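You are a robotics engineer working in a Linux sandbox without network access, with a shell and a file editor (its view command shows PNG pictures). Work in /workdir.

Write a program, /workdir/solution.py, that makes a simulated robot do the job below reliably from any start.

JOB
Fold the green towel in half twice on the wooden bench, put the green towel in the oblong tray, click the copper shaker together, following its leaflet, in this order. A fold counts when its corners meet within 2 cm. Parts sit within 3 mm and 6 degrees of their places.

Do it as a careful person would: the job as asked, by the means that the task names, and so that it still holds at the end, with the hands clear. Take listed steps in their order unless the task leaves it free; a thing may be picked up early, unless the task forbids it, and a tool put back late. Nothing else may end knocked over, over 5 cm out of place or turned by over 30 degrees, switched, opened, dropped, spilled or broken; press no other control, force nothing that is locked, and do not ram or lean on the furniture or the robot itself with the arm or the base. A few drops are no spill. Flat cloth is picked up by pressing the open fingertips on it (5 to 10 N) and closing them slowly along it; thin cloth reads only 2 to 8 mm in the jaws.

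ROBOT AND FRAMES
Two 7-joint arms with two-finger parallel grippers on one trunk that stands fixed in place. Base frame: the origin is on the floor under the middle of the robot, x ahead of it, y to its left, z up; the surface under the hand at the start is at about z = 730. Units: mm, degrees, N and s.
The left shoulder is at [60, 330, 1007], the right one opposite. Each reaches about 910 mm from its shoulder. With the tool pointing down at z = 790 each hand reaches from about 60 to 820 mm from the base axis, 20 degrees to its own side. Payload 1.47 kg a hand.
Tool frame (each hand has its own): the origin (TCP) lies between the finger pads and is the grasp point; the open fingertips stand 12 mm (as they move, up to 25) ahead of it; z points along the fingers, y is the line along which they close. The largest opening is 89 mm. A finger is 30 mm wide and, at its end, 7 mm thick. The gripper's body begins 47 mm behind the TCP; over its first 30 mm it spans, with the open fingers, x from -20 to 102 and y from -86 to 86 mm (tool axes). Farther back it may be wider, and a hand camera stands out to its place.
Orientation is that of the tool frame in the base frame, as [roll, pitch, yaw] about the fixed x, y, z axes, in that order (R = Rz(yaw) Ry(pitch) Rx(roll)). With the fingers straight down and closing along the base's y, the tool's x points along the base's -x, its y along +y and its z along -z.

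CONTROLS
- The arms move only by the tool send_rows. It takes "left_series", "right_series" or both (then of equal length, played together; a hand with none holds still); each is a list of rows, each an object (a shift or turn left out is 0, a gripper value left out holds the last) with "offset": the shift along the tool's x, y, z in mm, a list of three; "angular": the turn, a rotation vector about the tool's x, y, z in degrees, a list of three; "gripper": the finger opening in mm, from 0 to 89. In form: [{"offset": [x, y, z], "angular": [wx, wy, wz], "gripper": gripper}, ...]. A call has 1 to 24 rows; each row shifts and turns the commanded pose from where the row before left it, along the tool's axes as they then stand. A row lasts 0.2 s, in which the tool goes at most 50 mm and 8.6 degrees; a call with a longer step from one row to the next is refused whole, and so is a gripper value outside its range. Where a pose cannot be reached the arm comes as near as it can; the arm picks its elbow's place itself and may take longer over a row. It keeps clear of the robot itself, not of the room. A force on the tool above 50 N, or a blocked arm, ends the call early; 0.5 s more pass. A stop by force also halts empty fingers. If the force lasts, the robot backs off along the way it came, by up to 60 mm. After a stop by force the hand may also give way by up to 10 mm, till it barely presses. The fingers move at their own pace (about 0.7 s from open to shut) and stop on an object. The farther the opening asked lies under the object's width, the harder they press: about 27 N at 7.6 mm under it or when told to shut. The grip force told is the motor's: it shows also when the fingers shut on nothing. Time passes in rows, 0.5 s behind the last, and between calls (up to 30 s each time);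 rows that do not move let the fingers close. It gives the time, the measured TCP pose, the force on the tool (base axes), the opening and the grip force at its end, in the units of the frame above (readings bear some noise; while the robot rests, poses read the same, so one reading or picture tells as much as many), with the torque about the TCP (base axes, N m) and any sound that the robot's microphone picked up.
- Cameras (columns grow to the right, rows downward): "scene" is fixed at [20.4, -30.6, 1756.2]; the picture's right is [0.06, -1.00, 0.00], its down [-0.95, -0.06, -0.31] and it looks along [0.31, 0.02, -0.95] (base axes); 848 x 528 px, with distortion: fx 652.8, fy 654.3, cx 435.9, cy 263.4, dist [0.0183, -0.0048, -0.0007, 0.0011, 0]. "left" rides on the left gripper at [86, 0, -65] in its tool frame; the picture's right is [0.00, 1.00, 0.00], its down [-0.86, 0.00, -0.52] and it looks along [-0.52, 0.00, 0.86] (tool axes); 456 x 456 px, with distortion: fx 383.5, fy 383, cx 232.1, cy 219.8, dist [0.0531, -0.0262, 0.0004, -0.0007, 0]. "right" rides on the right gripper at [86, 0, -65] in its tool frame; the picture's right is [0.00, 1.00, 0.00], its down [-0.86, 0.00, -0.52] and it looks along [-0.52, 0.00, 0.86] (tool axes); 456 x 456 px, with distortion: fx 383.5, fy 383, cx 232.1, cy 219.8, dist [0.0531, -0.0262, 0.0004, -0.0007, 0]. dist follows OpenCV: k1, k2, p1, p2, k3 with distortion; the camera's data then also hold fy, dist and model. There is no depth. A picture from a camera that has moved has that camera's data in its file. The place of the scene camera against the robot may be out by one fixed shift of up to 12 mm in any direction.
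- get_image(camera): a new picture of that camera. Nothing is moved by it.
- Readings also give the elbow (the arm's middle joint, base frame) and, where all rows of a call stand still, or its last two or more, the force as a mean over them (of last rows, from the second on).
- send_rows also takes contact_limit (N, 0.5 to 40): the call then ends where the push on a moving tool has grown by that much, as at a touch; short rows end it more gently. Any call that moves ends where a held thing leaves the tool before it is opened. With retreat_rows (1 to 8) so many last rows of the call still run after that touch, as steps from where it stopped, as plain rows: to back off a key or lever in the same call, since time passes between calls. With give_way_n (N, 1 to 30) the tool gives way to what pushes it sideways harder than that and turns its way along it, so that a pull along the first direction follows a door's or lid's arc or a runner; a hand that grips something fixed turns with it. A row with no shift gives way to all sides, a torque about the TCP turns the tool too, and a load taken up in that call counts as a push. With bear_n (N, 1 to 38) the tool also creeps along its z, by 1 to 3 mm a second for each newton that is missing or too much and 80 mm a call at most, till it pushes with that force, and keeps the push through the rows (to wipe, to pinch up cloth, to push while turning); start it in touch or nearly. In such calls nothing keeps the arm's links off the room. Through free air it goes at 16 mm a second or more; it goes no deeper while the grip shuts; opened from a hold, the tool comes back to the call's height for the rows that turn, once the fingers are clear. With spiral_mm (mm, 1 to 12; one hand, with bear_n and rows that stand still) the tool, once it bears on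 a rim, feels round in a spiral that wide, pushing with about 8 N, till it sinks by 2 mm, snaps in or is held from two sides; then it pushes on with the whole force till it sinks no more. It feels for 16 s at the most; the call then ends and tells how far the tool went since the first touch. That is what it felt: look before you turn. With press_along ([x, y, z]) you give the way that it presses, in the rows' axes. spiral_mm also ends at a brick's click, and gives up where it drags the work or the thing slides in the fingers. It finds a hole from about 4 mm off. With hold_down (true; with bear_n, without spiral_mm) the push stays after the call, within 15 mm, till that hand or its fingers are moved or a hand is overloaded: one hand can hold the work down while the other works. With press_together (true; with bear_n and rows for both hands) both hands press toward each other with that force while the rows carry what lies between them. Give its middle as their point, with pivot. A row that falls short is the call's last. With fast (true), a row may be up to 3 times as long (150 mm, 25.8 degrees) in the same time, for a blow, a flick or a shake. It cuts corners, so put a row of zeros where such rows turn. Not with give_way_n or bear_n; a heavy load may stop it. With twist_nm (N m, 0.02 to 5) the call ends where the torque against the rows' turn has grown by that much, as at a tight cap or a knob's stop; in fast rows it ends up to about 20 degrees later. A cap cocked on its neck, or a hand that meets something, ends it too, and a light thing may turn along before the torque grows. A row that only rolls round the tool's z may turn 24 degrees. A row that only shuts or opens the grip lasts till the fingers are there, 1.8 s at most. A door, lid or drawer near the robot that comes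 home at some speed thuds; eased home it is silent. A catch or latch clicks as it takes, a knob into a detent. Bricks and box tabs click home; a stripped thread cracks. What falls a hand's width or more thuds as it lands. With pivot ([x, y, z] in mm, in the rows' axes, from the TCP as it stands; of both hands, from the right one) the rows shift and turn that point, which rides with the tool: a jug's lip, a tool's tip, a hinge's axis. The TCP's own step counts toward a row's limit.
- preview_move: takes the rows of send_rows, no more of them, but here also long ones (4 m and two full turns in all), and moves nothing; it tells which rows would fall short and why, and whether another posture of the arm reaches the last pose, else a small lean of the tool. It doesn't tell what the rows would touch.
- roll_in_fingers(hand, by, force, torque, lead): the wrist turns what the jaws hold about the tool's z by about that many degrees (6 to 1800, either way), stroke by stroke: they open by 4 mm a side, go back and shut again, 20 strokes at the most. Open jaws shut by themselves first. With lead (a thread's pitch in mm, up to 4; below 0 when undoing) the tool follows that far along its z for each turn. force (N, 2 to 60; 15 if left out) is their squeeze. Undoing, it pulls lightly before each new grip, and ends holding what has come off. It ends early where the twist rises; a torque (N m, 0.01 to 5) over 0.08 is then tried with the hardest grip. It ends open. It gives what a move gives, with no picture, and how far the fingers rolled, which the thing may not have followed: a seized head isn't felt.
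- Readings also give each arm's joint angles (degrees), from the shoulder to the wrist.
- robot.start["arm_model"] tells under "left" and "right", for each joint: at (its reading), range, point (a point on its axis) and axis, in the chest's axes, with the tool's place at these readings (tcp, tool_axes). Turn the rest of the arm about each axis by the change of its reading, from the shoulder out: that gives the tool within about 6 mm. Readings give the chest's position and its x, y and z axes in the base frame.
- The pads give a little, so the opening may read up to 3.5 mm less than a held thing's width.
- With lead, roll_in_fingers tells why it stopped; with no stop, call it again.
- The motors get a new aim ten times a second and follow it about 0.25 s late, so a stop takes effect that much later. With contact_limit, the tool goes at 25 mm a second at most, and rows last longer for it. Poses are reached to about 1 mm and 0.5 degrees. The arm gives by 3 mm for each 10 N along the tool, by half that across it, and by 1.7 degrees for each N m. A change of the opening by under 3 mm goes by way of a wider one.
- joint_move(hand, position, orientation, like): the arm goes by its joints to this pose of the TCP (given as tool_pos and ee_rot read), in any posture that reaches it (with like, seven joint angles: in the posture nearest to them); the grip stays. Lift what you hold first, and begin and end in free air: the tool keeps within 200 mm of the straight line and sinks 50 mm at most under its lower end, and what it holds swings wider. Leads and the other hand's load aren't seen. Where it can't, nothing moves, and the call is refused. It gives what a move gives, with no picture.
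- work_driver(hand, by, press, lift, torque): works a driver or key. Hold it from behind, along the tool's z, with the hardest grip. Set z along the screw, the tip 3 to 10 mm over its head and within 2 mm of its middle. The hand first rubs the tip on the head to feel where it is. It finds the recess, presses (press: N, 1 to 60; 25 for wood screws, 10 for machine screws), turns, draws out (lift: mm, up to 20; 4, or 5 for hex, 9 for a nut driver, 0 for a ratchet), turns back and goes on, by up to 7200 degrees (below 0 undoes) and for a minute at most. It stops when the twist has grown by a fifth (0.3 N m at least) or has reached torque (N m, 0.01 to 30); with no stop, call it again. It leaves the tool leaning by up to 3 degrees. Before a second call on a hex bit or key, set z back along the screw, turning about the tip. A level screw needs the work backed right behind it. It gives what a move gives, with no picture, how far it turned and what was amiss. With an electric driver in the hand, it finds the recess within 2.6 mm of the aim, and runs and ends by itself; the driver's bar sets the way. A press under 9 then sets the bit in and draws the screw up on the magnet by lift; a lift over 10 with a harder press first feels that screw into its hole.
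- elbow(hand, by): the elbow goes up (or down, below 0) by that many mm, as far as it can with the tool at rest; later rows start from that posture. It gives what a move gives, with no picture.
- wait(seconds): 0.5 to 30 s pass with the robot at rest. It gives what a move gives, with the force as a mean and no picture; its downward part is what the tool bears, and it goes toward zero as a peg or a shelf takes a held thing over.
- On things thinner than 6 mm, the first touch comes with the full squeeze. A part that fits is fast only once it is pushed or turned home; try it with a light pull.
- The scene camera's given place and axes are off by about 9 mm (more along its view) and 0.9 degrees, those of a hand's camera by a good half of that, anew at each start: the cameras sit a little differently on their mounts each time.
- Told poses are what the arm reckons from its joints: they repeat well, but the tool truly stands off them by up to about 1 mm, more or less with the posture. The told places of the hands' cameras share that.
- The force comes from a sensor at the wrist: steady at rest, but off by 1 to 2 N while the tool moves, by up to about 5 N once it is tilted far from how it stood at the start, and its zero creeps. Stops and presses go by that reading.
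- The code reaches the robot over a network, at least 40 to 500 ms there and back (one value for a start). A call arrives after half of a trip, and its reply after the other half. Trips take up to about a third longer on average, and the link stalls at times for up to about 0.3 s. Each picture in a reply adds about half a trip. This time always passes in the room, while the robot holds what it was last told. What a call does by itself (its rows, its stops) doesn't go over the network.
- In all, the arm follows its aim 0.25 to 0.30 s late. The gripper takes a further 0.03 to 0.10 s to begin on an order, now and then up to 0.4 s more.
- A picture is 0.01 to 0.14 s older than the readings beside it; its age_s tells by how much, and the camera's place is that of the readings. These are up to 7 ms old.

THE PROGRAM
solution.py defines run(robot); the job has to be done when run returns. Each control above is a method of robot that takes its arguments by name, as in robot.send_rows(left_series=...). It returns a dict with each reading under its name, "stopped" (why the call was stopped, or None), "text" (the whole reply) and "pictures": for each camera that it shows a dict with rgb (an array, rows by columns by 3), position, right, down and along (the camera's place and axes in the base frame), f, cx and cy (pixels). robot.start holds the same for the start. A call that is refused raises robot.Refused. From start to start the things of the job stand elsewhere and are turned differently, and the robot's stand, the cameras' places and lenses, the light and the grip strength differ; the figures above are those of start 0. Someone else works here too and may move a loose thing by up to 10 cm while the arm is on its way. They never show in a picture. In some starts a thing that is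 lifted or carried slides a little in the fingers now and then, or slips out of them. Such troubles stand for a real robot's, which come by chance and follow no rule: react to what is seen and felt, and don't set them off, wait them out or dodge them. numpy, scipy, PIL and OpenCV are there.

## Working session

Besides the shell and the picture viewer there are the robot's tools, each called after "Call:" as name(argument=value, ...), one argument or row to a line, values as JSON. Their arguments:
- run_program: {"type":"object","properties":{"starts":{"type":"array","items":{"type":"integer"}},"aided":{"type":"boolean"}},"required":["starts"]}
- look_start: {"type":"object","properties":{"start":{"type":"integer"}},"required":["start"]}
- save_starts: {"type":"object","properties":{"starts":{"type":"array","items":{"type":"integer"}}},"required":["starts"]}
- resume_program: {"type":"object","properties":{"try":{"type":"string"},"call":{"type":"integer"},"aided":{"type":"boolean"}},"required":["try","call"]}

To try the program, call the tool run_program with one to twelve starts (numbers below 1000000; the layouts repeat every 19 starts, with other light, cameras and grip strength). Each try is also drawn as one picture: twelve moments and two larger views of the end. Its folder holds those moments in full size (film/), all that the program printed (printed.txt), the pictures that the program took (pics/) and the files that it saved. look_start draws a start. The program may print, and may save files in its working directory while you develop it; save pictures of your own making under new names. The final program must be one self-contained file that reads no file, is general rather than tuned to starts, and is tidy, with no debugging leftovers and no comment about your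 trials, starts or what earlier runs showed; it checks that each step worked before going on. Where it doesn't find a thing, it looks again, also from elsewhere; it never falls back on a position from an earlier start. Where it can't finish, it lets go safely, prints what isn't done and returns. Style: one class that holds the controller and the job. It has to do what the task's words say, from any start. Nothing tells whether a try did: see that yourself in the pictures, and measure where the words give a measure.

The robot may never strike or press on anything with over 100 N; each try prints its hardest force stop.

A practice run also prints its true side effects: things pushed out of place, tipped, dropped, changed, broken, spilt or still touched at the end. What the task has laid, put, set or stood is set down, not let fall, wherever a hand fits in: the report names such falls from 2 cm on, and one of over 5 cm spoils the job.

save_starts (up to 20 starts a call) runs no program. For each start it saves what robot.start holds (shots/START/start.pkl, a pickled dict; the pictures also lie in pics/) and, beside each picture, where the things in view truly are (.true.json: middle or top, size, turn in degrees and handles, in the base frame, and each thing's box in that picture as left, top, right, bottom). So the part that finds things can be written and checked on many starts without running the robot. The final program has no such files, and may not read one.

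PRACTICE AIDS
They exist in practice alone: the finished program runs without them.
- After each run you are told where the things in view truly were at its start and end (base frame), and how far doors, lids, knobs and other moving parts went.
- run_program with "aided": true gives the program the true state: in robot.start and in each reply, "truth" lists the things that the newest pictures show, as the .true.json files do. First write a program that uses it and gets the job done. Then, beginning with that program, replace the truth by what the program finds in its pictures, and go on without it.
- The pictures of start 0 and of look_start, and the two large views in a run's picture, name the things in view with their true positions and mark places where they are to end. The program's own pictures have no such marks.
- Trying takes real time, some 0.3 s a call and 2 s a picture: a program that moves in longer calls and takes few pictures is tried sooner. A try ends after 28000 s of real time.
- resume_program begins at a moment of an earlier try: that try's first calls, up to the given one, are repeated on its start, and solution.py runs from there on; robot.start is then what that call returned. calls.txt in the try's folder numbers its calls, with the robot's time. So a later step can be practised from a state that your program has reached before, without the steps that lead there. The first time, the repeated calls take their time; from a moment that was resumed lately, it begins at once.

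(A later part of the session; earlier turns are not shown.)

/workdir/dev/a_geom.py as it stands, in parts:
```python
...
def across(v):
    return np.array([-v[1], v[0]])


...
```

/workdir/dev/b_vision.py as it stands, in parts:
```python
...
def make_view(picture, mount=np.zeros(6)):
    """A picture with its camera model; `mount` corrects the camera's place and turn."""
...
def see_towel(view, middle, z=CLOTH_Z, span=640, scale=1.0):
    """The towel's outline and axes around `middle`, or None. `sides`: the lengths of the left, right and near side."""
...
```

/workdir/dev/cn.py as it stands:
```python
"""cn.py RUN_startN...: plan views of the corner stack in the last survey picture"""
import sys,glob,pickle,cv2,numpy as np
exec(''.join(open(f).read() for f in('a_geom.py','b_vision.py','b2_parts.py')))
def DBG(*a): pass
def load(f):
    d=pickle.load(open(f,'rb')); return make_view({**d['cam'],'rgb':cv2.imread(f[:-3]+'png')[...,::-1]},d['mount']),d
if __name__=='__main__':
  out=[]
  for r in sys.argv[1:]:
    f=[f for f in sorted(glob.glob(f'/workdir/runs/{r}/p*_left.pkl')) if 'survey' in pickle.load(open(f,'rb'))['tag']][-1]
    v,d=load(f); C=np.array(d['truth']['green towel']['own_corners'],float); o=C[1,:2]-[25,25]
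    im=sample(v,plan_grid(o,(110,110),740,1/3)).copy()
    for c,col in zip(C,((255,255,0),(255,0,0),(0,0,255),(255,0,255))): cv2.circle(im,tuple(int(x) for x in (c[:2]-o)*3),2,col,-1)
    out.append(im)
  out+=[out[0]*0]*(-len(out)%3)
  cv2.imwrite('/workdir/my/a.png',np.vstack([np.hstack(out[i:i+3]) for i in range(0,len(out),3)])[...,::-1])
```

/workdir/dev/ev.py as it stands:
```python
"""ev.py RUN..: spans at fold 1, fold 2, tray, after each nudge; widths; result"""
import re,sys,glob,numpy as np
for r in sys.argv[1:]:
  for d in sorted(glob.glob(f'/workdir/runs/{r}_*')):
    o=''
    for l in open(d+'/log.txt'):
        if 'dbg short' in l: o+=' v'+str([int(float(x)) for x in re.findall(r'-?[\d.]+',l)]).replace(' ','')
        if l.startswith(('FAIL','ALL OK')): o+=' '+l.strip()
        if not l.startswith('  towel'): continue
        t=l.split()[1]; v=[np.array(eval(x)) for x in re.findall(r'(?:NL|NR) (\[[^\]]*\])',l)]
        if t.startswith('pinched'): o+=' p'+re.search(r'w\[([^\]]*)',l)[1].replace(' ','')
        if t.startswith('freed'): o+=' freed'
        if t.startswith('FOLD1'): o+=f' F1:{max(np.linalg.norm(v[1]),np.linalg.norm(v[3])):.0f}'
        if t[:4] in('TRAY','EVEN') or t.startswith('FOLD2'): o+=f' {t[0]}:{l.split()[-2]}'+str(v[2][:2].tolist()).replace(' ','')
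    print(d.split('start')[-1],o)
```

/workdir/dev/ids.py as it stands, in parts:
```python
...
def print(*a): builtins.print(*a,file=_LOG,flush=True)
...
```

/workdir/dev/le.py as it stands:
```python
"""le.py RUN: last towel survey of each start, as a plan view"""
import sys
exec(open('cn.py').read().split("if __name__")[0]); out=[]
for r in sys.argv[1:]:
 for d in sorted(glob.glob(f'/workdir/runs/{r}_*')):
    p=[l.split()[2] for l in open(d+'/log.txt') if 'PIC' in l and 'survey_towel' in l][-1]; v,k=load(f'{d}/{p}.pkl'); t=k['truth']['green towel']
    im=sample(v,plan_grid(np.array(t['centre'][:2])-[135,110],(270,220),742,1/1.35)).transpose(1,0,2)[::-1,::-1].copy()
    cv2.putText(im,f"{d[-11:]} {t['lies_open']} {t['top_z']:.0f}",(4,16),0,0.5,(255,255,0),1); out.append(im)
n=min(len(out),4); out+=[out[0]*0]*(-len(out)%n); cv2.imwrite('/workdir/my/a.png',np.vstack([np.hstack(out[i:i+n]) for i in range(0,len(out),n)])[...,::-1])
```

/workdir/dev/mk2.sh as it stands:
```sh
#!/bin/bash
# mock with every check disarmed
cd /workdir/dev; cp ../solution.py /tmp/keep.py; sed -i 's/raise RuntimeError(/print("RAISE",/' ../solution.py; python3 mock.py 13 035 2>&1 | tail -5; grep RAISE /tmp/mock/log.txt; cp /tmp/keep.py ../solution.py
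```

Call:
run_program(
  starts=[9,28,14,33,0,3,7,16],
  aided=true,
)

```text
start 9: the program ran to its end; ended at 327 s after 169 calls; force stops 0; side effects: none; picture: runs/129_start9/film.png
truly, at the start (base frame, mm): green towel middle [534.0, 84.0, 731.0], its own corners [[697.0, 295.0, 731.0], [397.0, 305.0, 731.0], [378.0, -117.0, 731.0], [678.0, -127.0, 732.0]], 100% lying open; wooden bench top [649.0, -201.0, 730.0], turned 90.0 degrees; tray top [559.0, 409.0, 734.0], turned -90.0 degrees; shaker boot middle [574.0, -214.0, 739.0], turned 88.0 degrees; shaker tin middle [545.0, -310.0, 774.0], turned -145.0 degrees; strainer middle [430.0, -239.0, 737.0], turned 93.0 degrees; shaker dome middle [692.0, -240.0, 751.0], turned 143.0 degrees; shaker cap middle [414.0, -318.0, 739.0], turned 138.0 degrees; blue box inner wall middle [528.0, -401.0, 731.0], turned to 0.0 degrees (shut 90.0, open 0.0); blue box wall top middle [528.0, -428.0, 731.0], turned to -0.0 degrees (shut 90.0, open 0.0); blue box right front ear middle [413.0, -454.0, 731.0], turned to -0.0 degrees (shut 90.0, open 0.0); blue box front wall middle [528.0, -455.0, 731.0], turned to -0.0 degrees (shut 90.0, open 0.0); blue box left front ear middle [644.0, -454.0, 731.0], turned to -0.0 degrees (shut 90.0, open 0.0); brandy middle [712.0, -379.0, 739.0], turned -90.0 degrees; blue box right side middle [413.0, -566.0, 731.0], turned to 0.0 degrees (shut 90.0, open 0.0); blue box middle [528.0, -566.0, 731.0], turned -180.0 degrees
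truly, at the end (base frame, mm): green towel middle [578.0, 411.0, 740.0], its own corners [[464.0, 352.0, 737.0], [466.0, 357.0, 735.0], [483.0, 346.0, 742.0], [479.0, 343.0, 738.0]], 25% lying open; wooden bench top [649.0, -201.0, 730.0], turned 90.0 degrees; tray top [557.0, 409.0, 734.0], turned -90.0 degrees; shaker boot middle [574.0, -214.0, 739.0], turned 88.0 degrees; shaker tin middle [545.0, -310.0, 774.0], turned -145.0 degrees; strainer middle [430.0, -239.0, 737.0], turned 93.0 degrees; shaker dome middle [692.0, -240.0, 751.0], turned 143.0 degrees; shaker cap middle [414.0, -318.0, 739.0], turned 138.0 degrees; blue box right front ear middle [413.0, -454.0, 731.0], turned to -0.0 degrees (shut 90.0, open 0.0); blue box right side middle [413.0, -566.0, 731.0], turned to 0.0 degrees (shut 90.0, open 0.0); blue box front wall middle [528.0, -455.0, 731.0], turned to -0.0 degrees (shut 90.0, open 0.0); blue box wall top middle [528.0, -428.0, 731.0], turned to -0.0 degrees (shut 90.0, open 0.0); ring handle middle [505.0, 630.0, 760.0], turned 90.0 degrees; blue box right back ear middle [413.0, -676.0, 731.0], turned to 0.0 degrees (shut 90.0, open 0.0); blue box inner wall middle [528.0, -401.0, 731.0], turned to 0.0 degrees (shut 90.0, open 0.0); blue box middle [528.0, -566.0, 731.0], turned -180.0 degrees
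truly, parts that move: blue box inner wall turns from 90 (shut) to 0 (open) degrees: 0 at the start, 0 to 0 on the way, 0 at the end; blue box wall top turns from 90 (shut) to 0 (open) degrees: -0 at the start, -0 to -0 on the way, -0 at the end; blue box right front ear turns from 90 (shut) to 0 (open) degrees: -0 at the start, -0 to -0 on the way, -0 at the end; blue box front wall turns from 90 (shut) to 0 (open) degrees: -0 at the start, -0 to -0 on the way, -0 at the end; blue box left front ear turns from 90 (shut) to 0 (open) degrees: -0 at the start, -0 to -0 on the way, -0 at the end; blue box right side turns from 90 (shut) to 0 (open) degrees: 0 at the start, 0 to 0 on the way, 0 at the end; blue box right back ear turns from 90 (shut) to 0 (open) degrees: 0 at the start, 0 to 0 on the way, 0 at the end; blue box back wall turns from 90 (shut) to 0 (open) degrees: -0 at the start, -0 to -0 on the way, -0 at the end

start 28: the program ran to its end; ended at 272 s after 138 calls; force stops 0; side effects: none; picture: runs/129_start28/film.png
truly, at the start (base frame, mm): green towel middle [534.0, 84.0, 731.0], its own corners [[697.0, 295.0, 731.0], [397.0, 305.0, 731.0], [378.0, -117.0, 731.0], [678.0, -127.0, 732.0]], 100% lying open; wooden bench top [649.0, -201.0, 730.0], turned 90.0 degrees; tray top [559.0, 409.0, 734.0], turned -90.0 degrees; shaker boot middle [574.0, -214.0, 739.0], turned 88.0 degrees; shaker tin middle [545.0, -310.0, 774.0], turned -145.0 degrees; strainer middle [430.0, -239.0, 737.0], turned 93.0 degrees; shaker dome middle [692.0, -240.0, 751.0], turned 143.0 degrees; shaker cap middle [414.0, -318.0, 739.0], turned 138.0 degrees; blue box inner wall middle [528.0, -401.0, 731.0], turned to 0.0 degrees (shut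 90.0, open 0.0); blue box right front ear middle [413.0, -454.0, 731.0], turned to -0.0 degrees (shut 90.0, open 0.0); blue box wall top middle [528.0, -428.0, 731.0], turned to -0.0 degrees (shut 90.0, open 0.0); oblong tray middle [559.0, 409.0, 740.0], turned -90.0 degrees; blue box front wall middle [528.0, -455.0, 731.0], turned to -0.0 degrees (shut 90.0, open 0.0)
truly, at the end (base frame, mm): green towel middle [581.0, 425.0, 740.0], its own corners [[470.0, 375.0, 736.0], [463.0, 389.0, 735.0], [475.0, 376.0, 742.0], [469.0, 374.0, 739.0]], 25% lying open; wooden bench top [649.0, -201.0, 730.0], turned 90.0 degrees; tray top [559.0, 415.0, 734.0], turned -91.0 degrees; shaker boot middle [574.0, -214.0, 739.0], turned 88.0 degrees; shaker tin middle [545.0, -310.0, 774.0], turned -145.0 degrees; strainer middle [430.0, -239.0, 737.0], turned 93.0 degrees; shaker dome middle [692.0, -240.0, 751.0], turned 143.0 degrees; shaker cap middle [414.0, -318.0, 739.0], turned 138.0 degrees; blue box right front ear middle [413.0, -454.0, 731.0], turned to -0.0 degrees (shut 90.0, open 0.0); blue box right side middle [413.0, -566.0, 731.0], turned to 0.0 degrees (shut 90.0, open 0.0); blue box front wall middle [528.0, -455.0, 731.0], turned to -0.0 degrees (shut 90.0, open 0.0); blue box wall top middle [528.0, -428.0, 731.0], turned to -0.0 degrees (shut 90.0, open 0.0); ring handle middle [505.0, 630.0, 760.0], turned 90.0 degrees; blue box right back ear middle [413.0, -676.0, 731.0], turned to 0.0 degrees (shut 90.0, open 0.0); blue box inner wall middle [528.0, -401.0, 731.0], turned to 0.0 degrees (shut 90.0, open 0.0); blue box middle [528.0, -566.0, 731.0], turned -180.0 degrees
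truly, parts that move: blue box inner wall turns from 90 (shut) to 0 (open) degrees: 0 at the start, 0 to 0 on the way, 0 at the end; blue box right front ear turns from 90 (shut) to 0 (open) degrees: -0 at the start, -0 to -0 on the way, -0 at the end; blue box wall top turns from 90 (shut) to 0 (open) degrees: -0 at the start, -0 to -0 on the way, -0 at the end; blue box front wall turns from 90 (shut) to 0 (open) degrees: -0 at the start, -0 to -0 on the way, -0 at the end; blue box right side turns from 90 (shut) to 0 (open) degrees: 0 at the start, 0 to 0 on the way, 0 at the end; blue box right back ear turns from 90 (shut) to 0 (open) degrees: 0 at the start, 0 to 0 on the way, 0 at the end; blue box back wall turns from 90 (shut) to 0 (open) degrees: -0 at the start, -0 to -0 on the way, -0 at the end; blue box left front ear turns from 90 (shut) to 0 (open) degrees: -0 at the start, -0 to -0 on the way, -0 at the end

start 14: the program ran to its end; ended at 323 s after 150 calls; force stops 0; side effects: none; picture: runs/129_start14/film.png
truly, at the start (base frame, mm): green towel middle [457.0, 92.0, 731.0], its own corners [[616.0, 305.0, 731.0], [316.0, 311.0, 731.0], [305.0, -112.0, 731.0], [604.0, -117.0, 732.0]], 100% lying open; wooden bench top [549.0, -201.0, 730.0], turned 90.0 degrees; tray top [491.0, 415.0, 734.0], turned -89.0 degrees; shaker boot middle [418.0, -222.0, 739.0], turned -20.0 degrees; shaker tin middle [519.0, -294.0, 774.0], turned 166.0 degrees; strainer middle [425.0, -321.0, 737.0], turned 69.0 degrees; shaker dome middle [523.0, -195.0, 751.0], turned -98.0 degrees; shaker cap middle [303.0, -345.0, 739.0], turned -48.0 degrees; blue box inner wall middle [428.0, -401.0, 731.0], turned to 0.0 degrees (shut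 90.0, open 0.0); blue box wall top middle [428.0, -428.0, 731.0], turned to -0.0 degrees (shut 90.0, open 0.0); blue box front wall middle [428.0, -455.0, 731.0], turned to -0.0 degrees (shut 90.0, open 0.0); blue box right front ear middle [313.0, -454.0, 731.0], turned to -0.0 degrees (shut 90.0, open 0.0); blue box left front ear middle [544.0, -454.0, 731.0], turned to -0.0 degrees (shut 90.0, open 0.0); brandy middle [612.0, -380.0, 739.0], turned -90.0 degrees
truly, at the end (base frame, mm): green towel middle [515.0, 422.0, 739.0], its own corners [[420.0, 351.0, 736.0], [413.0, 361.0, 735.0], [418.0, 351.0, 742.0], [402.0, 356.0, 737.0]], 26% lying open; tray top [484.0, 410.0, 734.0], turned -90.0 degrees; shaker boot middle [418.0, -222.0, 739.0], turned -20.0 degrees; shaker tin middle [519.0, -294.0, 774.0], turned 166.0 degrees; strainer middle [425.0, -321.0, 737.0], turned 69.0 degrees; shaker dome middle [523.0, -195.0, 751.0], turned -98.0 degrees; shaker cap middle [303.0, -345.0, 739.0], turned -48.0 degrees; blue box right front ear middle [313.0, -454.0, 731.0], turned to -0.0 degrees (shut 90.0, open 0.0); blue box right side middle [313.0, -566.0, 731.0], turned to 0.0 degrees (shut 90.0, open 0.0); blue box front wall middle [428.0, -455.0, 731.0], turned to -0.0 degrees (shut 90.0, open 0.0); blue box wall top middle [428.0, -428.0, 731.0], turned to -0.0 degrees (shut 90.0, open 0.0); blue box inner wall middle [428.0, -401.0, 731.0], turned to 0.0 degrees (shut 90.0, open 0.0); ring handle middle [405.0, 630.0, 760.0], turned 90.0 degrees; blue box middle [428.0, -566.0, 731.0], turned -180.0 degrees; oblong tray middle [484.0, 410.0, 740.0], turned -90.0 degrees; blue box right back ear middle [313.0, -676.0, 731.0], turned to 0.0 degrees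 (shut 90.0, open 0.0)
truly, parts that move: blue box inner wall turns from 90 (shut) to 0 (open) degrees: 0 at the start, 0 to 0 on the way, 0 at the end; blue box wall top turns from 90 (shut) to 0 (open) degrees: -0 at the start, -0 to -0 on the way, -0 at the end; blue box front wall turns from 90 (shut) to 0 (open) degrees: -0 at the start, -0 to -0 on the way, -0 at the end; blue box right front ear turns from 90 (shut) to 0 (open) degrees: -0 at the start, -0 to -0 on the way, -0 at the end; blue box left front ear turns from 90 (shut) to 0 (open) degrees: -0 at the start, -0 to -0 on the way, -0 at the end; blue box right side turns from 90 (shut) to 0 (open) degrees: 0 at the start, 0 to 0 on the way, 0 at the end; blue box left side turns from 90 (shut) to 0 (open) degrees: 0 at the start, 0 to 0 on the way, 0 at the end; blue box right back ear turns from 90 (shut) to 0 (open) degrees: 0 at the start, 0 to 0 on the way, 0 at the end

start 33: the program ran to its end; ended at 294 s after 149 calls; force stops 0; side effects: none; picture: runs/129_start33/film.png
truly, at the start (base frame, mm): green towel middle [457.0, 92.0, 731.0], its own corners [[616.0, 305.0, 731.0], [316.0, 311.0, 731.0], [305.0, -112.0, 731.0], [604.0, -117.0, 732.0]], 100% lying open; wooden bench top [549.0, -201.0, 730.0], turned 90.0 degrees; tray top [491.0, 415.0, 734.0], turned -89.0 degrees; shaker boot middle [418.0, -222.0, 739.0], turned -20.0 degrees; shaker tin middle [519.0, -294.0, 774.0], turned 166.0 degrees; strainer middle [425.0, -321.0, 737.0], turned 69.0 degrees; shaker dome middle [523.0, -195.0, 751.0], turned -98.0 degrees; shaker cap middle [303.0, -345.0, 739.0], turned -48.0 degrees; blue box left front ear middle [544.0, -454.0, 731.0], turned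 to -0.0 degrees (shut 90.0, open 0.0); brandy middle [612.0, -380.0, 739.0], turned -90.0 degrees; blue box inner wall middle [428.0, -401.0, 731.0], turned to 0.0 degrees (shut 90.0, open 0.0); blue box wall top middle [428.0, -428.0, 731.0], turned to -0.0 degrees (shut 90.0, open 0.0); curacao middle [612.0, -485.0, 739.0], turned -90.0 degrees; blue box front wall middle [428.0, -455.0, 731.0], turned to -0.0 degrees (shut 90.0, open 0.0); blue box left side middle [544.0, -566.0, 731.0], turned to 0.0 degrees (shut 90.0, open 0.0); blue box middle [428.0, -566.0, 731.0], turned -180.0 degrees
truly, at the end (base frame, mm): green towel middle [498.0, 408.0, 739.0], its own corners [[397.0, 336.0, 736.0], [397.0, 344.0, 735.0], [411.0, 332.0, 744.0], [399.0, 329.0, 737.0]], 26% lying open; wooden bench top [549.0, -201.0, 730.0], turned 90.0 degrees; tray top [490.0, 414.0, 734.0], turned -88.0 degrees; shaker boot middle [418.0, -222.0, 739.0], turned -20.0 degrees; shaker tin middle [519.0, -294.0, 774.0], turned 166.0 degrees; strainer middle [425.0, -321.0, 737.0], turned 69.0 degrees; shaker dome middle [523.0, -195.0, 751.0], turned -98.0 degrees; shaker cap middle [303.0, -345.0, 739.0], turned -48.0 degrees; blue box right front ear middle [313.0, -454.0, 731.0], turned to -0.0 degrees (shut 90.0, open 0.0); blue box right side middle [313.0, -566.0, 731.0], turned to 0.0 degrees (shut 90.0, open 0.0); blue box front wall middle [428.0, -455.0, 731.0], turned to -0.0 degrees (shut 90.0, open 0.0); blue box wall top middle [428.0, -428.0, 731.0], turned to -0.0 degrees (shut 90.0, open 0.0); blue box inner wall middle [428.0, -401.0, 731.0], turned to 0.0 degrees (shut 90.0, open 0.0); ring handle middle [405.0, 630.0, 760.0], turned 90.0 degrees; blue box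 middle [428.0, -566.0, 731.0], turned -180.0 degrees; oblong tray middle [490.0, 414.0, 740.0], turned -88.0 degrees
truly, parts that move: blue box left front ear turns from 90 (shut) to 0 (open) degrees: -0 at the start, -0 to -0 on the way, -0 at the end; blue box inner wall turns from 90 (shut) to 0 (open) degrees: 0 at the start, 0 to 0 on the way, 0 at the end; blue box wall top turns from 90 (shut) to 0 (open) degrees: -0 at the start, -0 to -0 on the way, -0 at the end; blue box front wall turns from 90 (shut) to 0 (open) degrees: -0 at the start, -0 to -0 on the way, -0 at the end; blue box left side turns from 90 (shut) to 0 (open) degrees: 0 at the start, 0 to 0 on the way, 0 at the end; blue box right front ear turns from 90 (shut) to 0 (open) degrees: -0 at the start, -0 to -0 on the way, -0 at the end; blue box right side turns from 90 (shut) to 0 (open) degrees: 0 at the start, 0 to 0 on the way, 0 at the end; blue box right back ear turns from 90 (shut) to 0 (open) degrees: 0 at the start, 0 to 0 on the way, 0 at the end

start 0: the program ran to its end; ended at 291 s after 137 calls; force stops 0; side effects: none; picture: runs/129_start0/film.png
truly, at the start (base frame, mm): green towel middle [405.0, 29.0, 731.0], its own corners [[563.0, 244.0, 731.0], [262.0, 247.0, 731.0], [254.0, -176.0, 731.0], [554.0, -179.0, 732.0]], 100% lying open; wooden bench top [499.0, -251.0, 730.0], turned 90.0 degrees; tray top [375.0, 375.0, 734.0], turned -90.0 degrees; shaker boot middle [414.0, -257.0, 739.0], turned 8.0 degrees; shaker tin middle [443.0, -345.0, 774.0], turned -84.0 degrees; strainer middle [294.0, -267.0, 737.0], turned 77.0 degrees; shaker dome middle [514.0, -225.0, 751.0], turned 74.0 degrees; shaker cap middle [264.0, -369.0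, 739.0], turned -141.0 degrees; brandy middle [562.0, -430.0, 739.0], turned -90.0 degrees; blue box left front ear middle [494.0, -504.0, 731.0], turned to -0.0 degrees (shut 90.0, open 0.0); blue box inner wall middle [378.0, -451.0, 731.0], turned to 0.0 degrees (shut 90.0, open 0.0); curacao middle [562.0, -535.0, 739.0], turned -90.0 degrees; blue box wall top middle [378.0, -478.0, 731.0], turned to -0.0 degrees (shut 90.0, open 0.0); blue box front wall middle [378.0, -505.0, 731.0], turned to -0.0 degrees (shut 90.0, open 0.0); blue box left side middle [494.0, -616.0, 731.0], turned to 0.0 degrees (shut 90.0, open 0.0); shaker leaflet middle [702.0, -170.0, 863.0], turned -90.0 degrees
truly, at the end (base frame, mm): green towel middle [389.0, 374.0, 739.0], its own corners [[287.0, 304.0, 737.0], [284.0, 314.0, 735.0], [298.0, 299.0, 741.0], [285.0, 302.0, 739.0]], 26% lying open; wooden bench top [499.0, -251.0, 730.0], turned 90.0 degrees; tray top [374.0, 373.0, 734.0], turned -90.0 degrees; shaker boot middle [414.0, -257.0, 739.0], turned 8.0 degrees; shaker tin middle [443.0, -345.0, 774.0], turned -84.0 degrees; strainer middle [294.0, -267.0, 737.0], turned 77.0 degrees; shaker dome middle [514.0, -225.0, 751.0], turned 74.0 degrees; shaker cap middle [264.0, -369.0, 739.0], turned -141.0 degrees; ring handle middle [355.0, 580.0, 760.0], turned 90.0 degrees; blue box right front ear middle [263.0, -504.0, 731.0], turned to -0.0 degrees (shut 90.0, open 0.0); blue box wall top middle [378.0, -478.0, 731.0], turned to -0.0 degrees (shut 90.0, open 0.0); blue box inner wall middle [378.0, -451.0, 731.0], turned to 0.0 degrees (shut 90.0, open 0.0); blue box front wall middle [378.0, -505.0, 731.0], turned to -0.0 degrees (shut 90.0, open 0.0); oblong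 tray middle [374.0, 373.0, 740.0], turned -90.0 degrees; green shot cup middle [440.0, 580.0, 758.0], turned 90.0 degrees; blue box right side middle [263.0, -616.0, 731.0], turned to 0.0 degrees (shut 90.0, open 0.0)
truly, parts that move: blue box left front ear turns from 90 (shut) to 0 (open) degrees: -0 at the start, -0 to -0 on the way, -0 at the end; blue box inner wall turns from 90 (shut) to 0 (open) degrees: 0 at the start, 0 to 0 on the way, 0 at the end; blue box wall top turns from 90 (shut) to 0 (open) degrees: -0 at the start, -0 to -0 on the way, -0 at the end; blue box front wall turns from 90 (shut) to 0 (open) degrees: -0 at the start, -0 to -0 on the way, -0 at the end; blue box left side turns from 90 (shut) to 0 (open) degrees: 0 at the start, 0 to 0 on the way, 0 at the end; blue box right front ear turns from 90 (shut) to 0 (open) degrees: -0 at the start, -0 to -0 on the way, -0 at the end; blue box right side turns from 90 (shut) to 0 (open) degrees: 0 at the start, 0 to 0 on the way, 0 at the end

start 3: the program ran to its end; ended at 305 s after 155 calls; force stops 0; side effects: none; picture: runs/129_start3/film.png
truly, at the start (base frame, mm): green towel middle [616.0, -54.0, 731.0], its own corners [[773.0, 161.0, 731.0], [473.0, 163.0, 731.0], [466.0, -259.0, 731.0], [765.0, -261.0, 732.0]], 100% lying open; wooden bench top [699.0, -351.0, 730.0], turned 90.0 degrees; tray top [644.0, 276.0, 734.0], turned -91.0 degrees; shaker boot middle [609.0, -368.0, 739.0], turned -37.0 degrees; shaker tin middle [680.0, -458.0, 774.0], turned 104.0 degrees; strainer middle [471.0, -418.0, 737.0], turned 136.0 degrees; shaker dome middle [703.0, -371.0, 751.0], turned 80.0 degrees; shaker cap middle [550.0, -462.0, 739.0],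 turned 114.0 degrees; blue box right front ear middle [463.0, -604.0, 731.0], turned to -0.0 degrees (shut 90.0, open 0.0); blue box inner wall middle [578.0, -551.0, 731.0], turned to 0.0 degrees (shut 90.0, open 0.0); blue box wall top middle [578.0, -578.0, 731.0], turned to -0.0 degrees (shut 90.0, open 0.0)
truly, at the end (base frame, mm): green towel middle [663.0, 277.0, 738.0], its own corners [[561.0, 207.0, 736.0], [561.0, 214.0, 735.0], [568.0, 202.0, 743.0], [560.0, 201.0, 738.0]], 28% lying open; wooden bench top [699.0, -351.0, 730.0], turned 90.0 degrees; tray top [644.0, 278.0, 734.0], turned -90.0 degrees; shaker boot middle [609.0, -368.0, 739.0], turned -37.0 degrees; shaker tin middle [680.0, -458.0, 774.0], turned 104.0 degrees; strainer middle [471.0, -418.0, 737.0], turned 136.0 degrees; shaker dome middle [703.0, -371.0, 751.0], turned 80.0 degrees; shaker cap middle [550.0, -462.0, 739.0], turned 114.0 degrees; blue box right front ear middle [463.0, -604.0, 731.0], turned to -0.0 degrees (shut 90.0, open 0.0); ring handle middle [555.0, 480.0, 760.0], turned 90.0 degrees; blue box inner wall middle [578.0, -551.0, 731.0], turned to 0.0 degrees (shut 90.0, open 0.0); blue box right side middle [463.0, -716.0, 731.0], turned to 0.0 degrees (shut 90.0, open 0.0); blue box wall top middle [578.0, -578.0, 731.0], turned to -0.0 degrees (shut 90.0, open 0.0); blue box front wall middle [578.0, -605.0, 731.0], turned to -0.0 degrees (shut 90.0, open 0.0)
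truly, parts that move: blue box right front ear turns from 90 (shut) to 0 (open) degrees: -0 at the start, -0 to -0 on the way, -0 at the end; blue box inner wall turns from 90 (shut) to 0 (open) degrees: 0 at the start, 0 to 0 on the way, 0 at the end; blue box wall top turns from 90 (shut) to 0 (open) degrees: -0 at the start, -0 to -0 on the way, -0 at the end; blue box front wall turns from 90 (shut) to 0 (open) degrees: -0 at the start, -0 to -0 on the way, -0 at the end; blue box right side turns from 90 (shut) to 0 (open) degrees: 0 at the start, 0 to 0 on the way, 0 at the end; blue box left front ear turns from 90 (shut) to 0 (open) degrees: -0 at the start, -0 to -0 on the way, -0 at the end

start 7: the program ran to its end; ended at 328 s after 148 calls; force stops 0; side effects: none; picture: runs/129_start7/film.png
truly, at the start (base frame, mm): green towel middle [520.0, 128.0, 731.0], its own corners [[692.0, 332.0, 731.0], [393.0, 355.0, 731.0], [356.0, -66.0, 731.0], [654.0, -89.0, 732.0]], 100% lying open; wooden bench top [599.0, -151.0, 730.0], turned 90.0 degrees; shaker boot middle [495.0, -143.0, 739.0], turned -98.0 degrees; shaker tin middle [571.0, -295.0, 774.0], turned -179.0 degrees; strainer middle [394.0, -156.0, 737.0], turned -144.0 degrees; shaker dome middle [632.0, -202.0, 751.0], turned 68.0 degrees; shaker cap middle [486.0, -279.0, 739.0], turned -117.0 degrees; blue box inner wall middle [478.0, -351.0, 731.0], turned to 0.0 degrees (shut 90.0, open 0.0); blue box wall top middle [478.0, -378.0, 731.0], turned to -0.0 degrees (shut 90.0, open 0.0); blue box front wall middle [478.0, -405.0, 731.0], turned to -0.0 degrees (shut 90.0, open 0.0); blue box right front ear middle [363.0, -404.0, 731.0], turned to -0.0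 degrees (shut 90.0, open 0.0); shaker leaflet middle [802.0, -70.0, 863.0], turned -90.0 degrees; blue box left front ear middle [594.0, -404.0, 731.0], turned to -0.0 degrees (shut 90.0, open 0.0); brandy middle [662.0, -329.0, 739.0], turned -90.0 degrees; oblong tray middle [474.0, 460.0, 740.0], turned -91.0 degrees; blue box middle [478.0, -516.0, 731.0], turned -180.0 degrees
truly, at the end (base frame, mm): green towel middle [495.0, 457.0, 738.0], its own corners [[398.0, 379.0, 737.0], [392.0, 386.0, 735.0], [407.0, 377.0, 742.0], [398.0, 376.0, 738.0]], 26% lying open; wooden bench top [599.0, -151.0, 730.0], turned 90.0 degrees; tray top [476.0, 459.0, 734.0], turned -90.0 degrees; shaker boot middle [495.0, -143.0, 739.0], turned -98.0 degrees; shaker tin middle [571.0, -295.0, 774.0], turned -179.0 degrees; strainer middle [394.0, -156.0, 737.0], turned -144.0 degrees; shaker dome middle [632.0, -202.0, 751.0], turned 68.0 degrees; shaker cap middle [486.0, -279.0, 739.0], turned -117.0 degrees; blue box right side middle [363.0, -516.0, 731.0], turned to 0.0 degrees (shut 90.0, open 0.0); blue box right front ear middle [363.0, -404.0, 731.0], turned to -0.0 degrees (shut 90.0, open 0.0); blue box right back ear middle [363.0, -626.0, 731.0], turned to 0.0 degrees (shut 90.0, open 0.0); oblong tray middle [476.0, 459.0, 740.0], turned -90.0 degrees; blue box middle [478.0, -516.0, 731.0], turned -180.0 degrees; blue box front wall middle [478.0, -405.0, 731.0], turned to -0.0 degrees (shut 90.0, open 0.0); blue box wall top middle [478.0, -378.0, 731.0], turned to -0.0 degrees (shut 90.0, open 0.0); blue box inner wall middle [478.0, -351.0, 731.0], turned to 0.0 degrees (shut 90.0, open 0.0)
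truly, parts that move: blue box inner wall turns from 90 (shut) to 0 (open) degrees: 0 at the start, 0 to 0 on the way, 0 at the end; blue box wall top turns from 90 (shut) to 0 (open) degrees: -0 at the start, -0 to -0 on the way, -0 at the end; blue box front wall turns from 90 (shut) to 0 (open) degrees: -0 at the start, -0 to -0 on the way, -0 at the end; blue box right front ear turns from 90 (shut) to 0 (open) degrees: -0 at the start, -0 to -0 on the way, -0 at the end; blue box left front ear turns from 90 (shut) to 0 (open) degrees: -0 at the start, -0 to -0 on the way, -0 at the end; blue box right side turns from 90 (shut) to 0 (open) degrees: 0 at the start, 0 to 0 on the way, 0 at the end; blue box right back ear turns from 90 (shut) to 0 (open) degrees: 0 at the start, 0 to 0 on the way, 0 at the end; blue box back wall turns from 90 (shut) to 0 (open) degrees: -0 at the start, -0 to -0 on the way, -0 at the end

start 16: the program ran to its end; ended at 345 s after 149 calls; force stops 0; side effects: none; picture: runs/129_start16/film.png
truly, at the start (base frame, mm): green towel middle [505.0, 129.0, 731.0], its own corners [[662.0, 344.0, 731.0], [362.0, 347.0, 731.0], [354.0, -76.0, 731.0], [654.0, -79.0, 732.0]], 100% lying open; wooden bench top [599.0, -151.0, 730.0], turned 90.0 degrees; shaker boot middle [472.0, -175.0, 739.0], turned 39.0 degrees; shaker tin middle [456.0, -278.0, 774.0], turned 164.0 degrees; strainer middle [360.0, -131.0, 737.0], turned -27.0 degrees; shaker dome middle [626.0, -163.0, 751.0], turned 150.0 degrees; shaker cap middle [634.0, -247.0, 739.0], turned -128.0 degrees; brandy middle [662.0, -329.0, 739.0], turned -90.0 degrees; blue box left front ear middle [594.0, -404.0, 731.0], turned to -0.0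 degrees (shut 90.0, open 0.0); blue box inner wall middle [478.0, -351.0, 731.0], turned to 0.0 degrees (shut 90.0, open 0.0); blue box wall top middle [478.0, -378.0, 731.0], turned to -0.0 degrees (shut 90.0, open 0.0); curacao middle [662.0, -434.0, 739.0], turned -90.0 degrees; blue box front wall middle [478.0, -405.0, 731.0], turned to -0.0 degrees (shut 90.0, open 0.0); shaker leaflet middle [799.0, -35.0, 863.0], turned -90.0 degrees; blue box left side middle [594.0, -516.0, 731.0], turned to 0.0 degrees (shut 90.0, open 0.0); blue box right front ear middle [363.0, -404.0, 731.0], turned to -0.0 degrees (shut 90.0, open 0.0)
truly, at the end (base frame, mm): green towel middle [566.0, 450.0, 740.0], its own corners [[456.0, 390.0, 737.0], [457.0, 392.0, 735.0], [470.0, 384.0, 741.0], [464.0, 383.0, 738.0]], 25% lying open; wooden bench top [599.0, -151.0, 730.0], turned 90.0 degrees; tray top [552.0, 453.0, 734.0], turned -90.0 degrees; shaker boot middle [472.0, -175.0, 739.0], turned 39.0 degrees; shaker tin middle [456.0, -278.0, 774.0], turned 164.0 degrees; strainer middle [360.0, -131.0, 737.0], turned -27.0 degrees; shaker dome middle [626.0, -163.0, 751.0], turned 150.0 degrees; shaker cap middle [634.0, -247.0, 739.0], turned -128.0 degrees; blue box right side middle [363.0, -516.0, 731.0], turned to 0.0 degrees (shut 90.0, open 0.0); blue box right front ear middle [363.0, -404.0, 731.0], turned to -0.0 degrees (shut 90.0, open 0.0); blue box right back ear middle [363.0, -626.0, 731.0], turned to 0.0 degrees (shut 90.0, open 0.0); blue box middle [478.0, -516.0, 731.0], turned -180.0 degrees; blue box front wall middle [478.0, -405.0, 731.0], turned to -0.0 degrees (shut 90.0, open 0.0); blue box wall top middle [478.0, -378.0, 731.0], turned to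 -0.0 degrees (shut 90.0, open 0.0); blue box inner wall middle [478.0, -351.0, 731.0], turned to 0.0 degrees (shut 90.0, open 0.0); ring handle middle [455.0, 680.0, 760.0], turned 90.0 degrees
truly, parts that move: blue box left front ear turns from 90 (shut) to 0 (open) degrees: -0 at the start, -0 to -0 on the way, -0 at the end; blue box inner wall turns from 90 (shut) to 0 (open) degrees: 0 at the start, 0 to 0 on the way, 0 at the end; blue box wall top turns from 90 (shut) to 0 (open) degrees: -0 at the start, -0 to -0 on the way, -0 at the end; blue box front wall turns from 90 (shut) to 0 (open) degrees: -0 at the start, -0 to -0 on the way, -0 at the end; blue box left side turns from 90 (shut) to 0 (open) degrees: 0 at the start, 0 to 0 on the way, 0 at the end; blue box right front ear turns from 90 (shut) to 0 (open) degrees: -0 at the start, -0 to -0 on the way, -0 at the end; blue box right side turns from 90 (shut) to 0 (open) degrees: 0 at the start, 0 to 0 on the way, 0 at the end; blue box right back ear turns from 90 (shut) to 0 (open) degrees: 0 at the start, 0 to 0 on the way, 0 at the end
```

```bash
cd /workdir/dev; python3 ev.py 129; grep -h "dbg turned" ../runs/129_*/log.txt | tr -s ' ' | tr '\n' ';'
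```

```text
0  p2.8,2.8 F1:13 p6.4 F:14[-11,-6] p9.6 T:23[16,15] E:22[16,14] E:21[14,-15] v[-14,-2] ALL OK
14  p2.8,2.8 F1:13 p4.3 F:21[-9,2] p7.1 T:18[10,6] E:19[10,6] E:19[5,-10] v[-17,-2] ALL OK
16  p4.5,3.5 F1:12 p8.0 F:9[-6,-2] p8.0 T:19[9,16] E:18[9,15] E:16[13,-8] v[-17,0] ALL OK
28  p2.9,2.9 F1:13 p6.7 F:14[-9,-5] p6.1 T:21[14,14] E:20[13,13] E:19[12,-13] v[-15,-1] ALL OK
3  p2.9,4.8 F1:10 p7.9 F:17[-14,-6] p8.8 T:16[12,8] E:16[12,7] E:16[7,-12] v[-11,-3] ALL OK
33  p2.9,3.2 F1:15 p8.7 F:16[-6,1] p9.6 T:21[12,15] E:21[12,14] E:21[14,-12] v[-13,-7] ALL OK
7  p3.6,4.0 F1:9 p7.5 F:13[-10,-5] p7.2 T:18[8,15] E:18[8,15] E:19[15,-9] v[-12,-5] ALL OK
9  p5.6,4.1 F1:13 p11.6 p12.0 p4.1 F:21[-8,-16] p7.6 T:25[11,19] E:22[11,17] E:21[17,-11] v[-20,-3] ALL OK
 dbg turned [2. 2.] 0.0; dbg turned [-2. -2.] 0.0; dbg turned [-2. 12.] 0.0; dbg turned [-6. -4.] 0.0; dbg turned [ 2. -4.] 0.0; dbg turned [2. 0.] 0.0; dbg turned [2. 0.] 0.0; dbg turned [0. 0.] 0.0; dbg turned [ 2. -2.] 0.0; dbg turned [0. 2.] 1.5; dbg turned [2. 0.] 0.0; dbg turned [-2. 2.] 0.0; dbg turned [0. 4.] 0.0; dbg turned [0. 0.] 0.0; dbg turned [0. 0.] 0.0; dbg turned [-2. -2.] 0.0;
```

```bash
cd /workdir/dev; cat > s6.py <<'E'
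"""s6.py RUN..: FL, FR, NR relative to NL in the fold-2 frame (x toward spine 1, y away from spine 2), by stage"""
import re,sys,glob,numpy as np
A={}
for r in sys.argv[1:]:
  for d in sorted(glob.glob(f'/workdir/runs/{r}_*')):
    S={}; on=False; w=''; pw=[]
    for l in open(d+'/log.txt'):
        if not l.startswith('  towel'): continue
        t=l.split()[1]; v=[np.array(eval(x))[:2] for x in re.findall(r'(?:NL|NR) (\[[^\]]*\])',l)]; o=np.array([v[1],v[2]+v[3],v[2]])
        if t.startswith('FOLD1'): S['F1']=np.array([v[1],v[3]])
        if t.startswith('pinched') and 'F1' in S and not on: pw.append(re.search(r'w\[([^\]]*)',l)[1])
        if t.startswith('FOLD2'): S['F2']=o; on=True
        elif on:
            if t=='slid' and 'lift' not in S: S['turn']=-o
            if t=='lifted': S['lift']=-o; w+=l.split()[2]
            if t=='dragged': S['drag']=-o
            if t=='EVENpat': S['pat']=-o; w+=' span '+l.split()[-2]
    print(d.split('start')[-1].ljust(3),'/'.join(pw),' '.join(k+':'+'|'.join(f'{a},{b}' for a,b in v) for k,v in S.items() if k not in('lift','drag')),w)
    for k,v in S.items(): A.setdefault(k,[]).append(v)
for k,v in A.items(): print(k.ljust(5),np.mean(v,0).round(1).tolist(),'sd',np.std(v,0).round(1).tolist())
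E
python3 s6.py 129; python3 le.py 129; grep -h "dbg inside" ../runs/129_*/log.txt | tr -s ' '
```

```text
0   6.4 F1:-11,-3|-2,4 F2:-11,-3|-12,-1|-11,-6 turn:-12,-2|-13,0|-12,-6 pat:-11,-3|-13,-2|-16,-14 w8.4 span 22
14  4.3 F1:-11,-4|-1,3 F2:-11,-3|-6,17|-9,2 turn:-11,-3|-5,17|-10,2 pat:-10,-7|-4,11|-10,-6 w4.7 span 19
16  8.0 F1:-3,1|-4,9 F2:-3,1|-8,1|-6,-2 turn:-3,2|-8,1|-6,-3 pat:-3,0|-10,-8|-9,-15 w7.2 span 18
28  6.7 F1:-11,-3|-1,2 F2:-11,-3|-13,2|-9,-5 turn:-12,-2|-13,3|-10,-4 pat:-14,-8|-15,-8|-13,-13 w6.1 span 20
3   7.9 F1:-9,-2|-3,4 F2:-9,-2|-15,1|-14,-6 turn:-9,-1|-15,2|-15,-6 pat:-7,0|-13,1|-12,-7 w6.4 span 16
33  8.7 F1:-7,2|-10,8 F2:-7,2|-14,7|-6,1 turn:-7,3|-14,7|-7,0 pat:-7,0|-15,-1|-12,-14 w8.1 span 21
7   7.5 F1:-8,-1|-2,5 F2:-8,0|-11,1|-10,-5 turn:-8,0|-11,1|-10,-5 pat:-6,-6|-9,-6|-8,-15 w4.4 span 18
9   11.6/12.0/4.1 F1:-5,0|-5,10 F2:-5,2|-13,-12|-8,-16 turn:-6,2|-13,-13|-8,-17 pat:-5,1|-14,-13|-11,-17 w6.0 span 22
F1    [[-8.1, -1.2], [-3.5, 5.6]] sd [[2.8, 2.0], [2.8, 2.8]]
F2    [[-8.1, -0.8], [-11.5, 2.0], [-9.1, -4.6]] sd [[2.8, 2.1], [2.9, 7.6], [2.5, 5.2]]
turn  [[-8.5, -0.1], [-11.5, 2.2], [-9.8, -4.9]] sd [[3.0, 2.1], [3.2, 7.8], [2.7, 5.3]]
lift  [[-8.1, -0.1], [-11.8, 2.0], [-10.5, -6.4]] sd [[2.8, 1.8], [2.7, 7.4], [1.7, 5.2]]
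drag  [[-7.6, -2.2], [-11.6, -3.2], [-11.0, -12.6]] sd [[3.0, 2.9], [3.2, 7.9], [2.2, 5.6]]
pat   [[-7.9, -2.9], [-11.6, -3.2], [-11.4, -12.6]] sd [[3.3, 3.4], [3.5, 6.9], [2.3, 3.7]]
 dbg inside -10.96 [147.05 146.05 213.02] [-1.88 12.57]
 dbg inside -1.04 [146.28 144.06 215.28] [-8.66 22.35]
 dbg inside -11.67 [136.24 140.03 212.46] [-0.52 12.82]
 dbg inside 2.5 [137.48 149.21 212.49] [-13.45 18.38]
 dbg inside -2.83 [148.27 151.56 219.06] [-1.85 16.12]
 dbg inside -14.67 [141.15 149.48 207.24] [2.56 7.06]
 dbg inside -2.97 [145.58 149.97 211.34] [ 1.37 17.98]
 dbg inside -7.83 [131.1 142.69 206.34] [-2.26 20.88]
```

View /workdir/my/a.png

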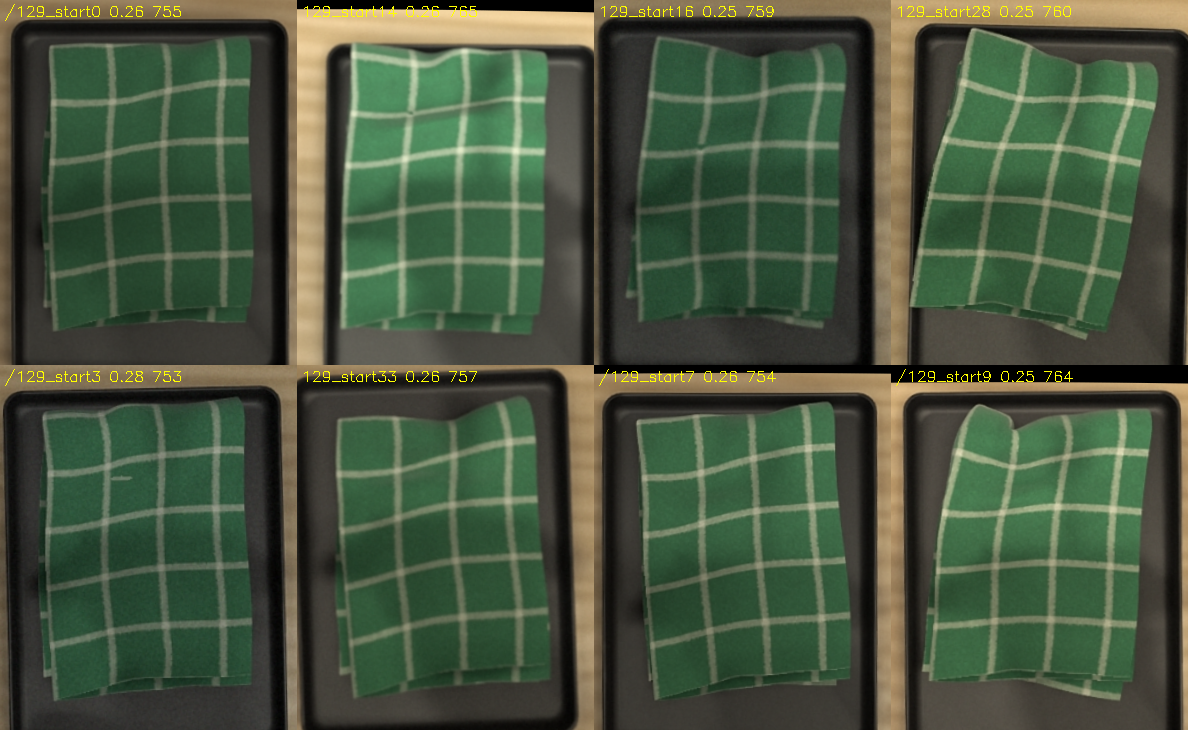

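```bash
cd /workdir/dev; cat > f2e.py <<'E'
import re,sys,glob,numpy as np
R=[]
for r in sys.argv[1:]:
  for d in sorted(glob.glob(f'/workdir/runs/{r}_*')):
    pw=[];F1=None;wl=None;hand='l'
    L=open(d+'/log.txt').read().split('\n')
    for i,l in enumerate(L):
        if 'peel<second_fold' in l: wl=float(re.search(r' w([\d.-]+)',l)[1]); hand=l.split('t=')[1].split()[1]
        if not l.startswith('  towel'): continue
        t=l.split()[1]; v=[np.array(eval(x))[:2] for x in re.findall(r'(?:NL|NR) (\[[^\]]*\])',l)]
        if t.startswith('FOLD1'): F1=np.r_[v[1],v[3]]
        if t.startswith('pinched') and F1 is not None: pw.append(float(re.search(r'w\[([^\]]*)',l)[1]))
        if t.startswith('FOLD2'): R.append((d[-12:],hand,pw,wl,F1,v[2],v[2]+v[3])); break
import collections
print(len(R),collections.Counter(len(r[2]) for r in R))
for n in (1,2,3):
  for lo,hi in ((0,5),(5,6.5),(6.5,8),(8,9.4),(9.4,20)):
    S=[r for r in R if len(r[2])==n and lo<=r[2][-1]<hi]
    if S: print(n,lo,hi,len(S),'NRy',np.mean([r[5][1] for r in S]).round(1),np.std([r[5][1] for r in S]).round(1),'FRy',np.mean([r[6][1] for r in S]).round(1),np.std([r[6][1] for r in S]).round(1),'wl',np.mean([r[3] for r in S]).round(1),[f'{r[5][1]}/{r[6][1]}' for r in S] if len(S)<9 else '')
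X=np.array([[1,r[2][-1],r[3],len(r[2])==2,len(r[2])>2,r[4][3],r[4][1],r[1]=='r'] for r in R],float)
for nm,y in (('NRy',[r[5][1] for r in R]),('FRy',[r[6][1] for r in R])):
    c=np.linalg.lstsq(X,y,rcond=None)[0]; print(nm,c.round(2),np.std(y).round(1),np.std(y-X@c).round(1))
E
python3 f2e.py 103 122 123 124 125 129
```

```text
68 Counter({1: 62, 2: 4, 4: 1, 3: 1})
1 0 5 3 NRy -2.7 3.7 FRy 5.7 8.1 wl 3.7 ['-7/-1', '-3/1', '2/17']
1 5 6.5 16 NRy -4.4 3.3 FRy 2.0 3.5 wl 5.1 
1 6.5 8 32 NRy -3.6 3.4 FRy 2.3 3.1 wl 5.9 
1 8 9.4 11 NRy -1.3 3.6 FRy 3.5 2.7 wl 6.0 
2 0 5 2 NRy -9.5 1.5 FRy 2.0 4.0 wl 4.0 ['-11/-2', '-8/6']
2 6.5 8 1 NRy 1.0 0.0 FRy 12.0 0.0 wl 4.2 ['1/12']
2 8 9.4 1 NRy -7.0 0.0 FRy 3.0 0.0 wl 4.0 ['-7/3']
3 0 5 1 NRy -16.0 0.0 FRy -12.0 0.0 wl 3.6 ['-16/-12']
NRy [ 0.38  1.66 -2.27 -4.94 -9.91 -0.36  0.9   0.11] 4.1 2.9
FRy [12.43  1.13 -2.14 -0.31 -6.99 -0.89  1.17  1.42] 4.1 3.4
```

```bash
cd /workdir/dev; cat cn.py | head -12; cat > t17.py <<'E'
import sys,re,json
exec(open('cn.py').read().split("if __name__")[0])
def dist(v0,v1,free,ahead):
    t=see_towel(v0,free,span=200); way=-across(ahead)-ahead
    close=t.outline[np.linalg.norm((t.outline-free)*[1,3],axis=1)<50] if t else []
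    tip=close[np.argmax(close@way)] if len(close) else free
    t=see_towel(v1,tip+40*ahead,span=240)
    return [999 if t is None else int(np.linalg.norm(t.outline-(tip+a*ahead),axis=1).min()) for a in (0,30,60,90)],(tip-free).round().tolist()
for r in sys.argv[1:]:
  for d in sorted(glob.glob(f'/workdir/runs/{r}_*')):
    P=[l.split()[2] for l in open(d+'/log.txt') if 'PIC' in l and 'scene' in l and 'second_fold' in l]
    for a,b in zip(P[::2],P[1::2]):
        (v0,k0),(v1,k1)=load(f'{d}/{a}.pkl'),load(f'{d}/{b}.pkl'); c0,c1=[np.array(k['truth']['green towel']['own_corners']) for k in(k0,k1)]
        o=dist(v0,v1,c0[2,:2],np.array([1.,0]))
        if min(o[0])<42: print(d[-12:],v0.position.round().tolist(),o,'NR moved',(c1[2]-c0[2]).round().tolist())
V=[make_view({**json.load(open(f'/workdir/runs/128_start164/pics/{n}_scene.json')),'rgb':cv2.imread(f'/workdir/runs/128_start164/pics/{n}_scene.png')[...,::-1]}) for n in (123,125)]
print(164,V[0].position,dist(*V,np.array([487.,-212]),np.array([1.,0])))
E
python3 t17.py 084 086 087 090 094 097 103 122 123 124 125 129
```

```text
"""cn.py RUN_startN...: plan views of the corner stack in the last survey picture"""
import sys,glob,pickle,cv2,numpy as np
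exec(''.join(open(f).read() for f in('a_geom.py','b_vision.py','b2_parts.py')))
def DBG(*a): pass
def load(f):
    d=pickle.load(open(f,'rb')); return make_view({**d['cam'],'rgb':cv2.imread(f[:-3]+'png')[...,::-1]},d['mount']),d
if __name__=='__main__':
  out=[]
  for r in sys.argv[1:]:
    f=[f for f in sorted(glob.glob(f'/workdir/runs/{r}/p*_left.pkl')) if 'survey' in pickle.load(open(f,'rb'))['tag']][-1]
    v,d=load(f); C=np.array(d['truth']['green towel']['own_corners'],float); o=C[1,:2]-[25,25]
    im=sample(v,plan_grid(o,(110,110),740,1/3)).copy()
/084_start40 [108.0, 888.0, 1070.0] ([12, 16, 45, 58], [-4.0, -16.0]) NR moved [-2.0, 3.0, 0.0]
/084_start40 [108.0, 888.0, 1070.0] ([7, 21, 41, 67], [-5.0, -16.0]) NR moved [-22.0, 79.0, 21.0]
/087_start37 [323.0, 56.0, 1812.0] ([13, 16, 35, 59], [0.0, 0.0]) NR moved [-13.0, 5.0, -8.0]
/094_start72 [265.0, 818.0, 1378.0] ([5, 24, 8, 5], [5.0, -16.0]) NR moved [1.0, 70.0, 54.0]
103_start103 [303.0, 127.0, 1782.0] ([40, 45, 59, 78], [-17.0, -15.0]) NR moved [-7.0, 67.0, 56.0]
103_start104 [84.0, -137.0, 2076.0] ([5, 12, 23, 39], [10.0, 8.0]) NR moved [-19.0, 6.0, -10.0]
103_start109 [78.0, 737.0, 1428.0] ([11, 6, 20, 9], [5.0, -14.0]) NR moved [5.0, 61.0, 60.0]
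/103_start98 [247.0, 12.0, 1785.0] ([37, 32, 44, 65], [-9.0, -16.0]) NR moved [-6.0, 69.0, 56.0]
123_start103 [303.0, 127.0, 1782.0] ([37, 41, 56, 72], [-22.0, -11.0]) NR moved [-6.0, 70.0, 52.0]
/123_start98 [247.0, 12.0, 1785.0] ([39, 33, 46, 66], [-6.0, -16.0]) NR moved [1.0, 66.0, 59.0]
124_start107 [304.0, 194.0, 1761.0] ([40, 39, 51, 68], [2.0, 9.0]) NR moved [-6.0, 67.0, 60.0]
125_start107 [304.0, 194.0, 1761.0] ([40, 43, 55, 75], [3.0, 3.0]) NR moved [-6.0, 69.0, 52.0]
125_start109 [78.0, 737.0, 1428.0] ([8, 0, 24, 16], [3.0, -7.0]) NR moved [5.0, 67.0, 57.0]
164 [ 252.1 -824.4 1206.9] ([25, 36, 9, 17], [0.0, 0.0])
```

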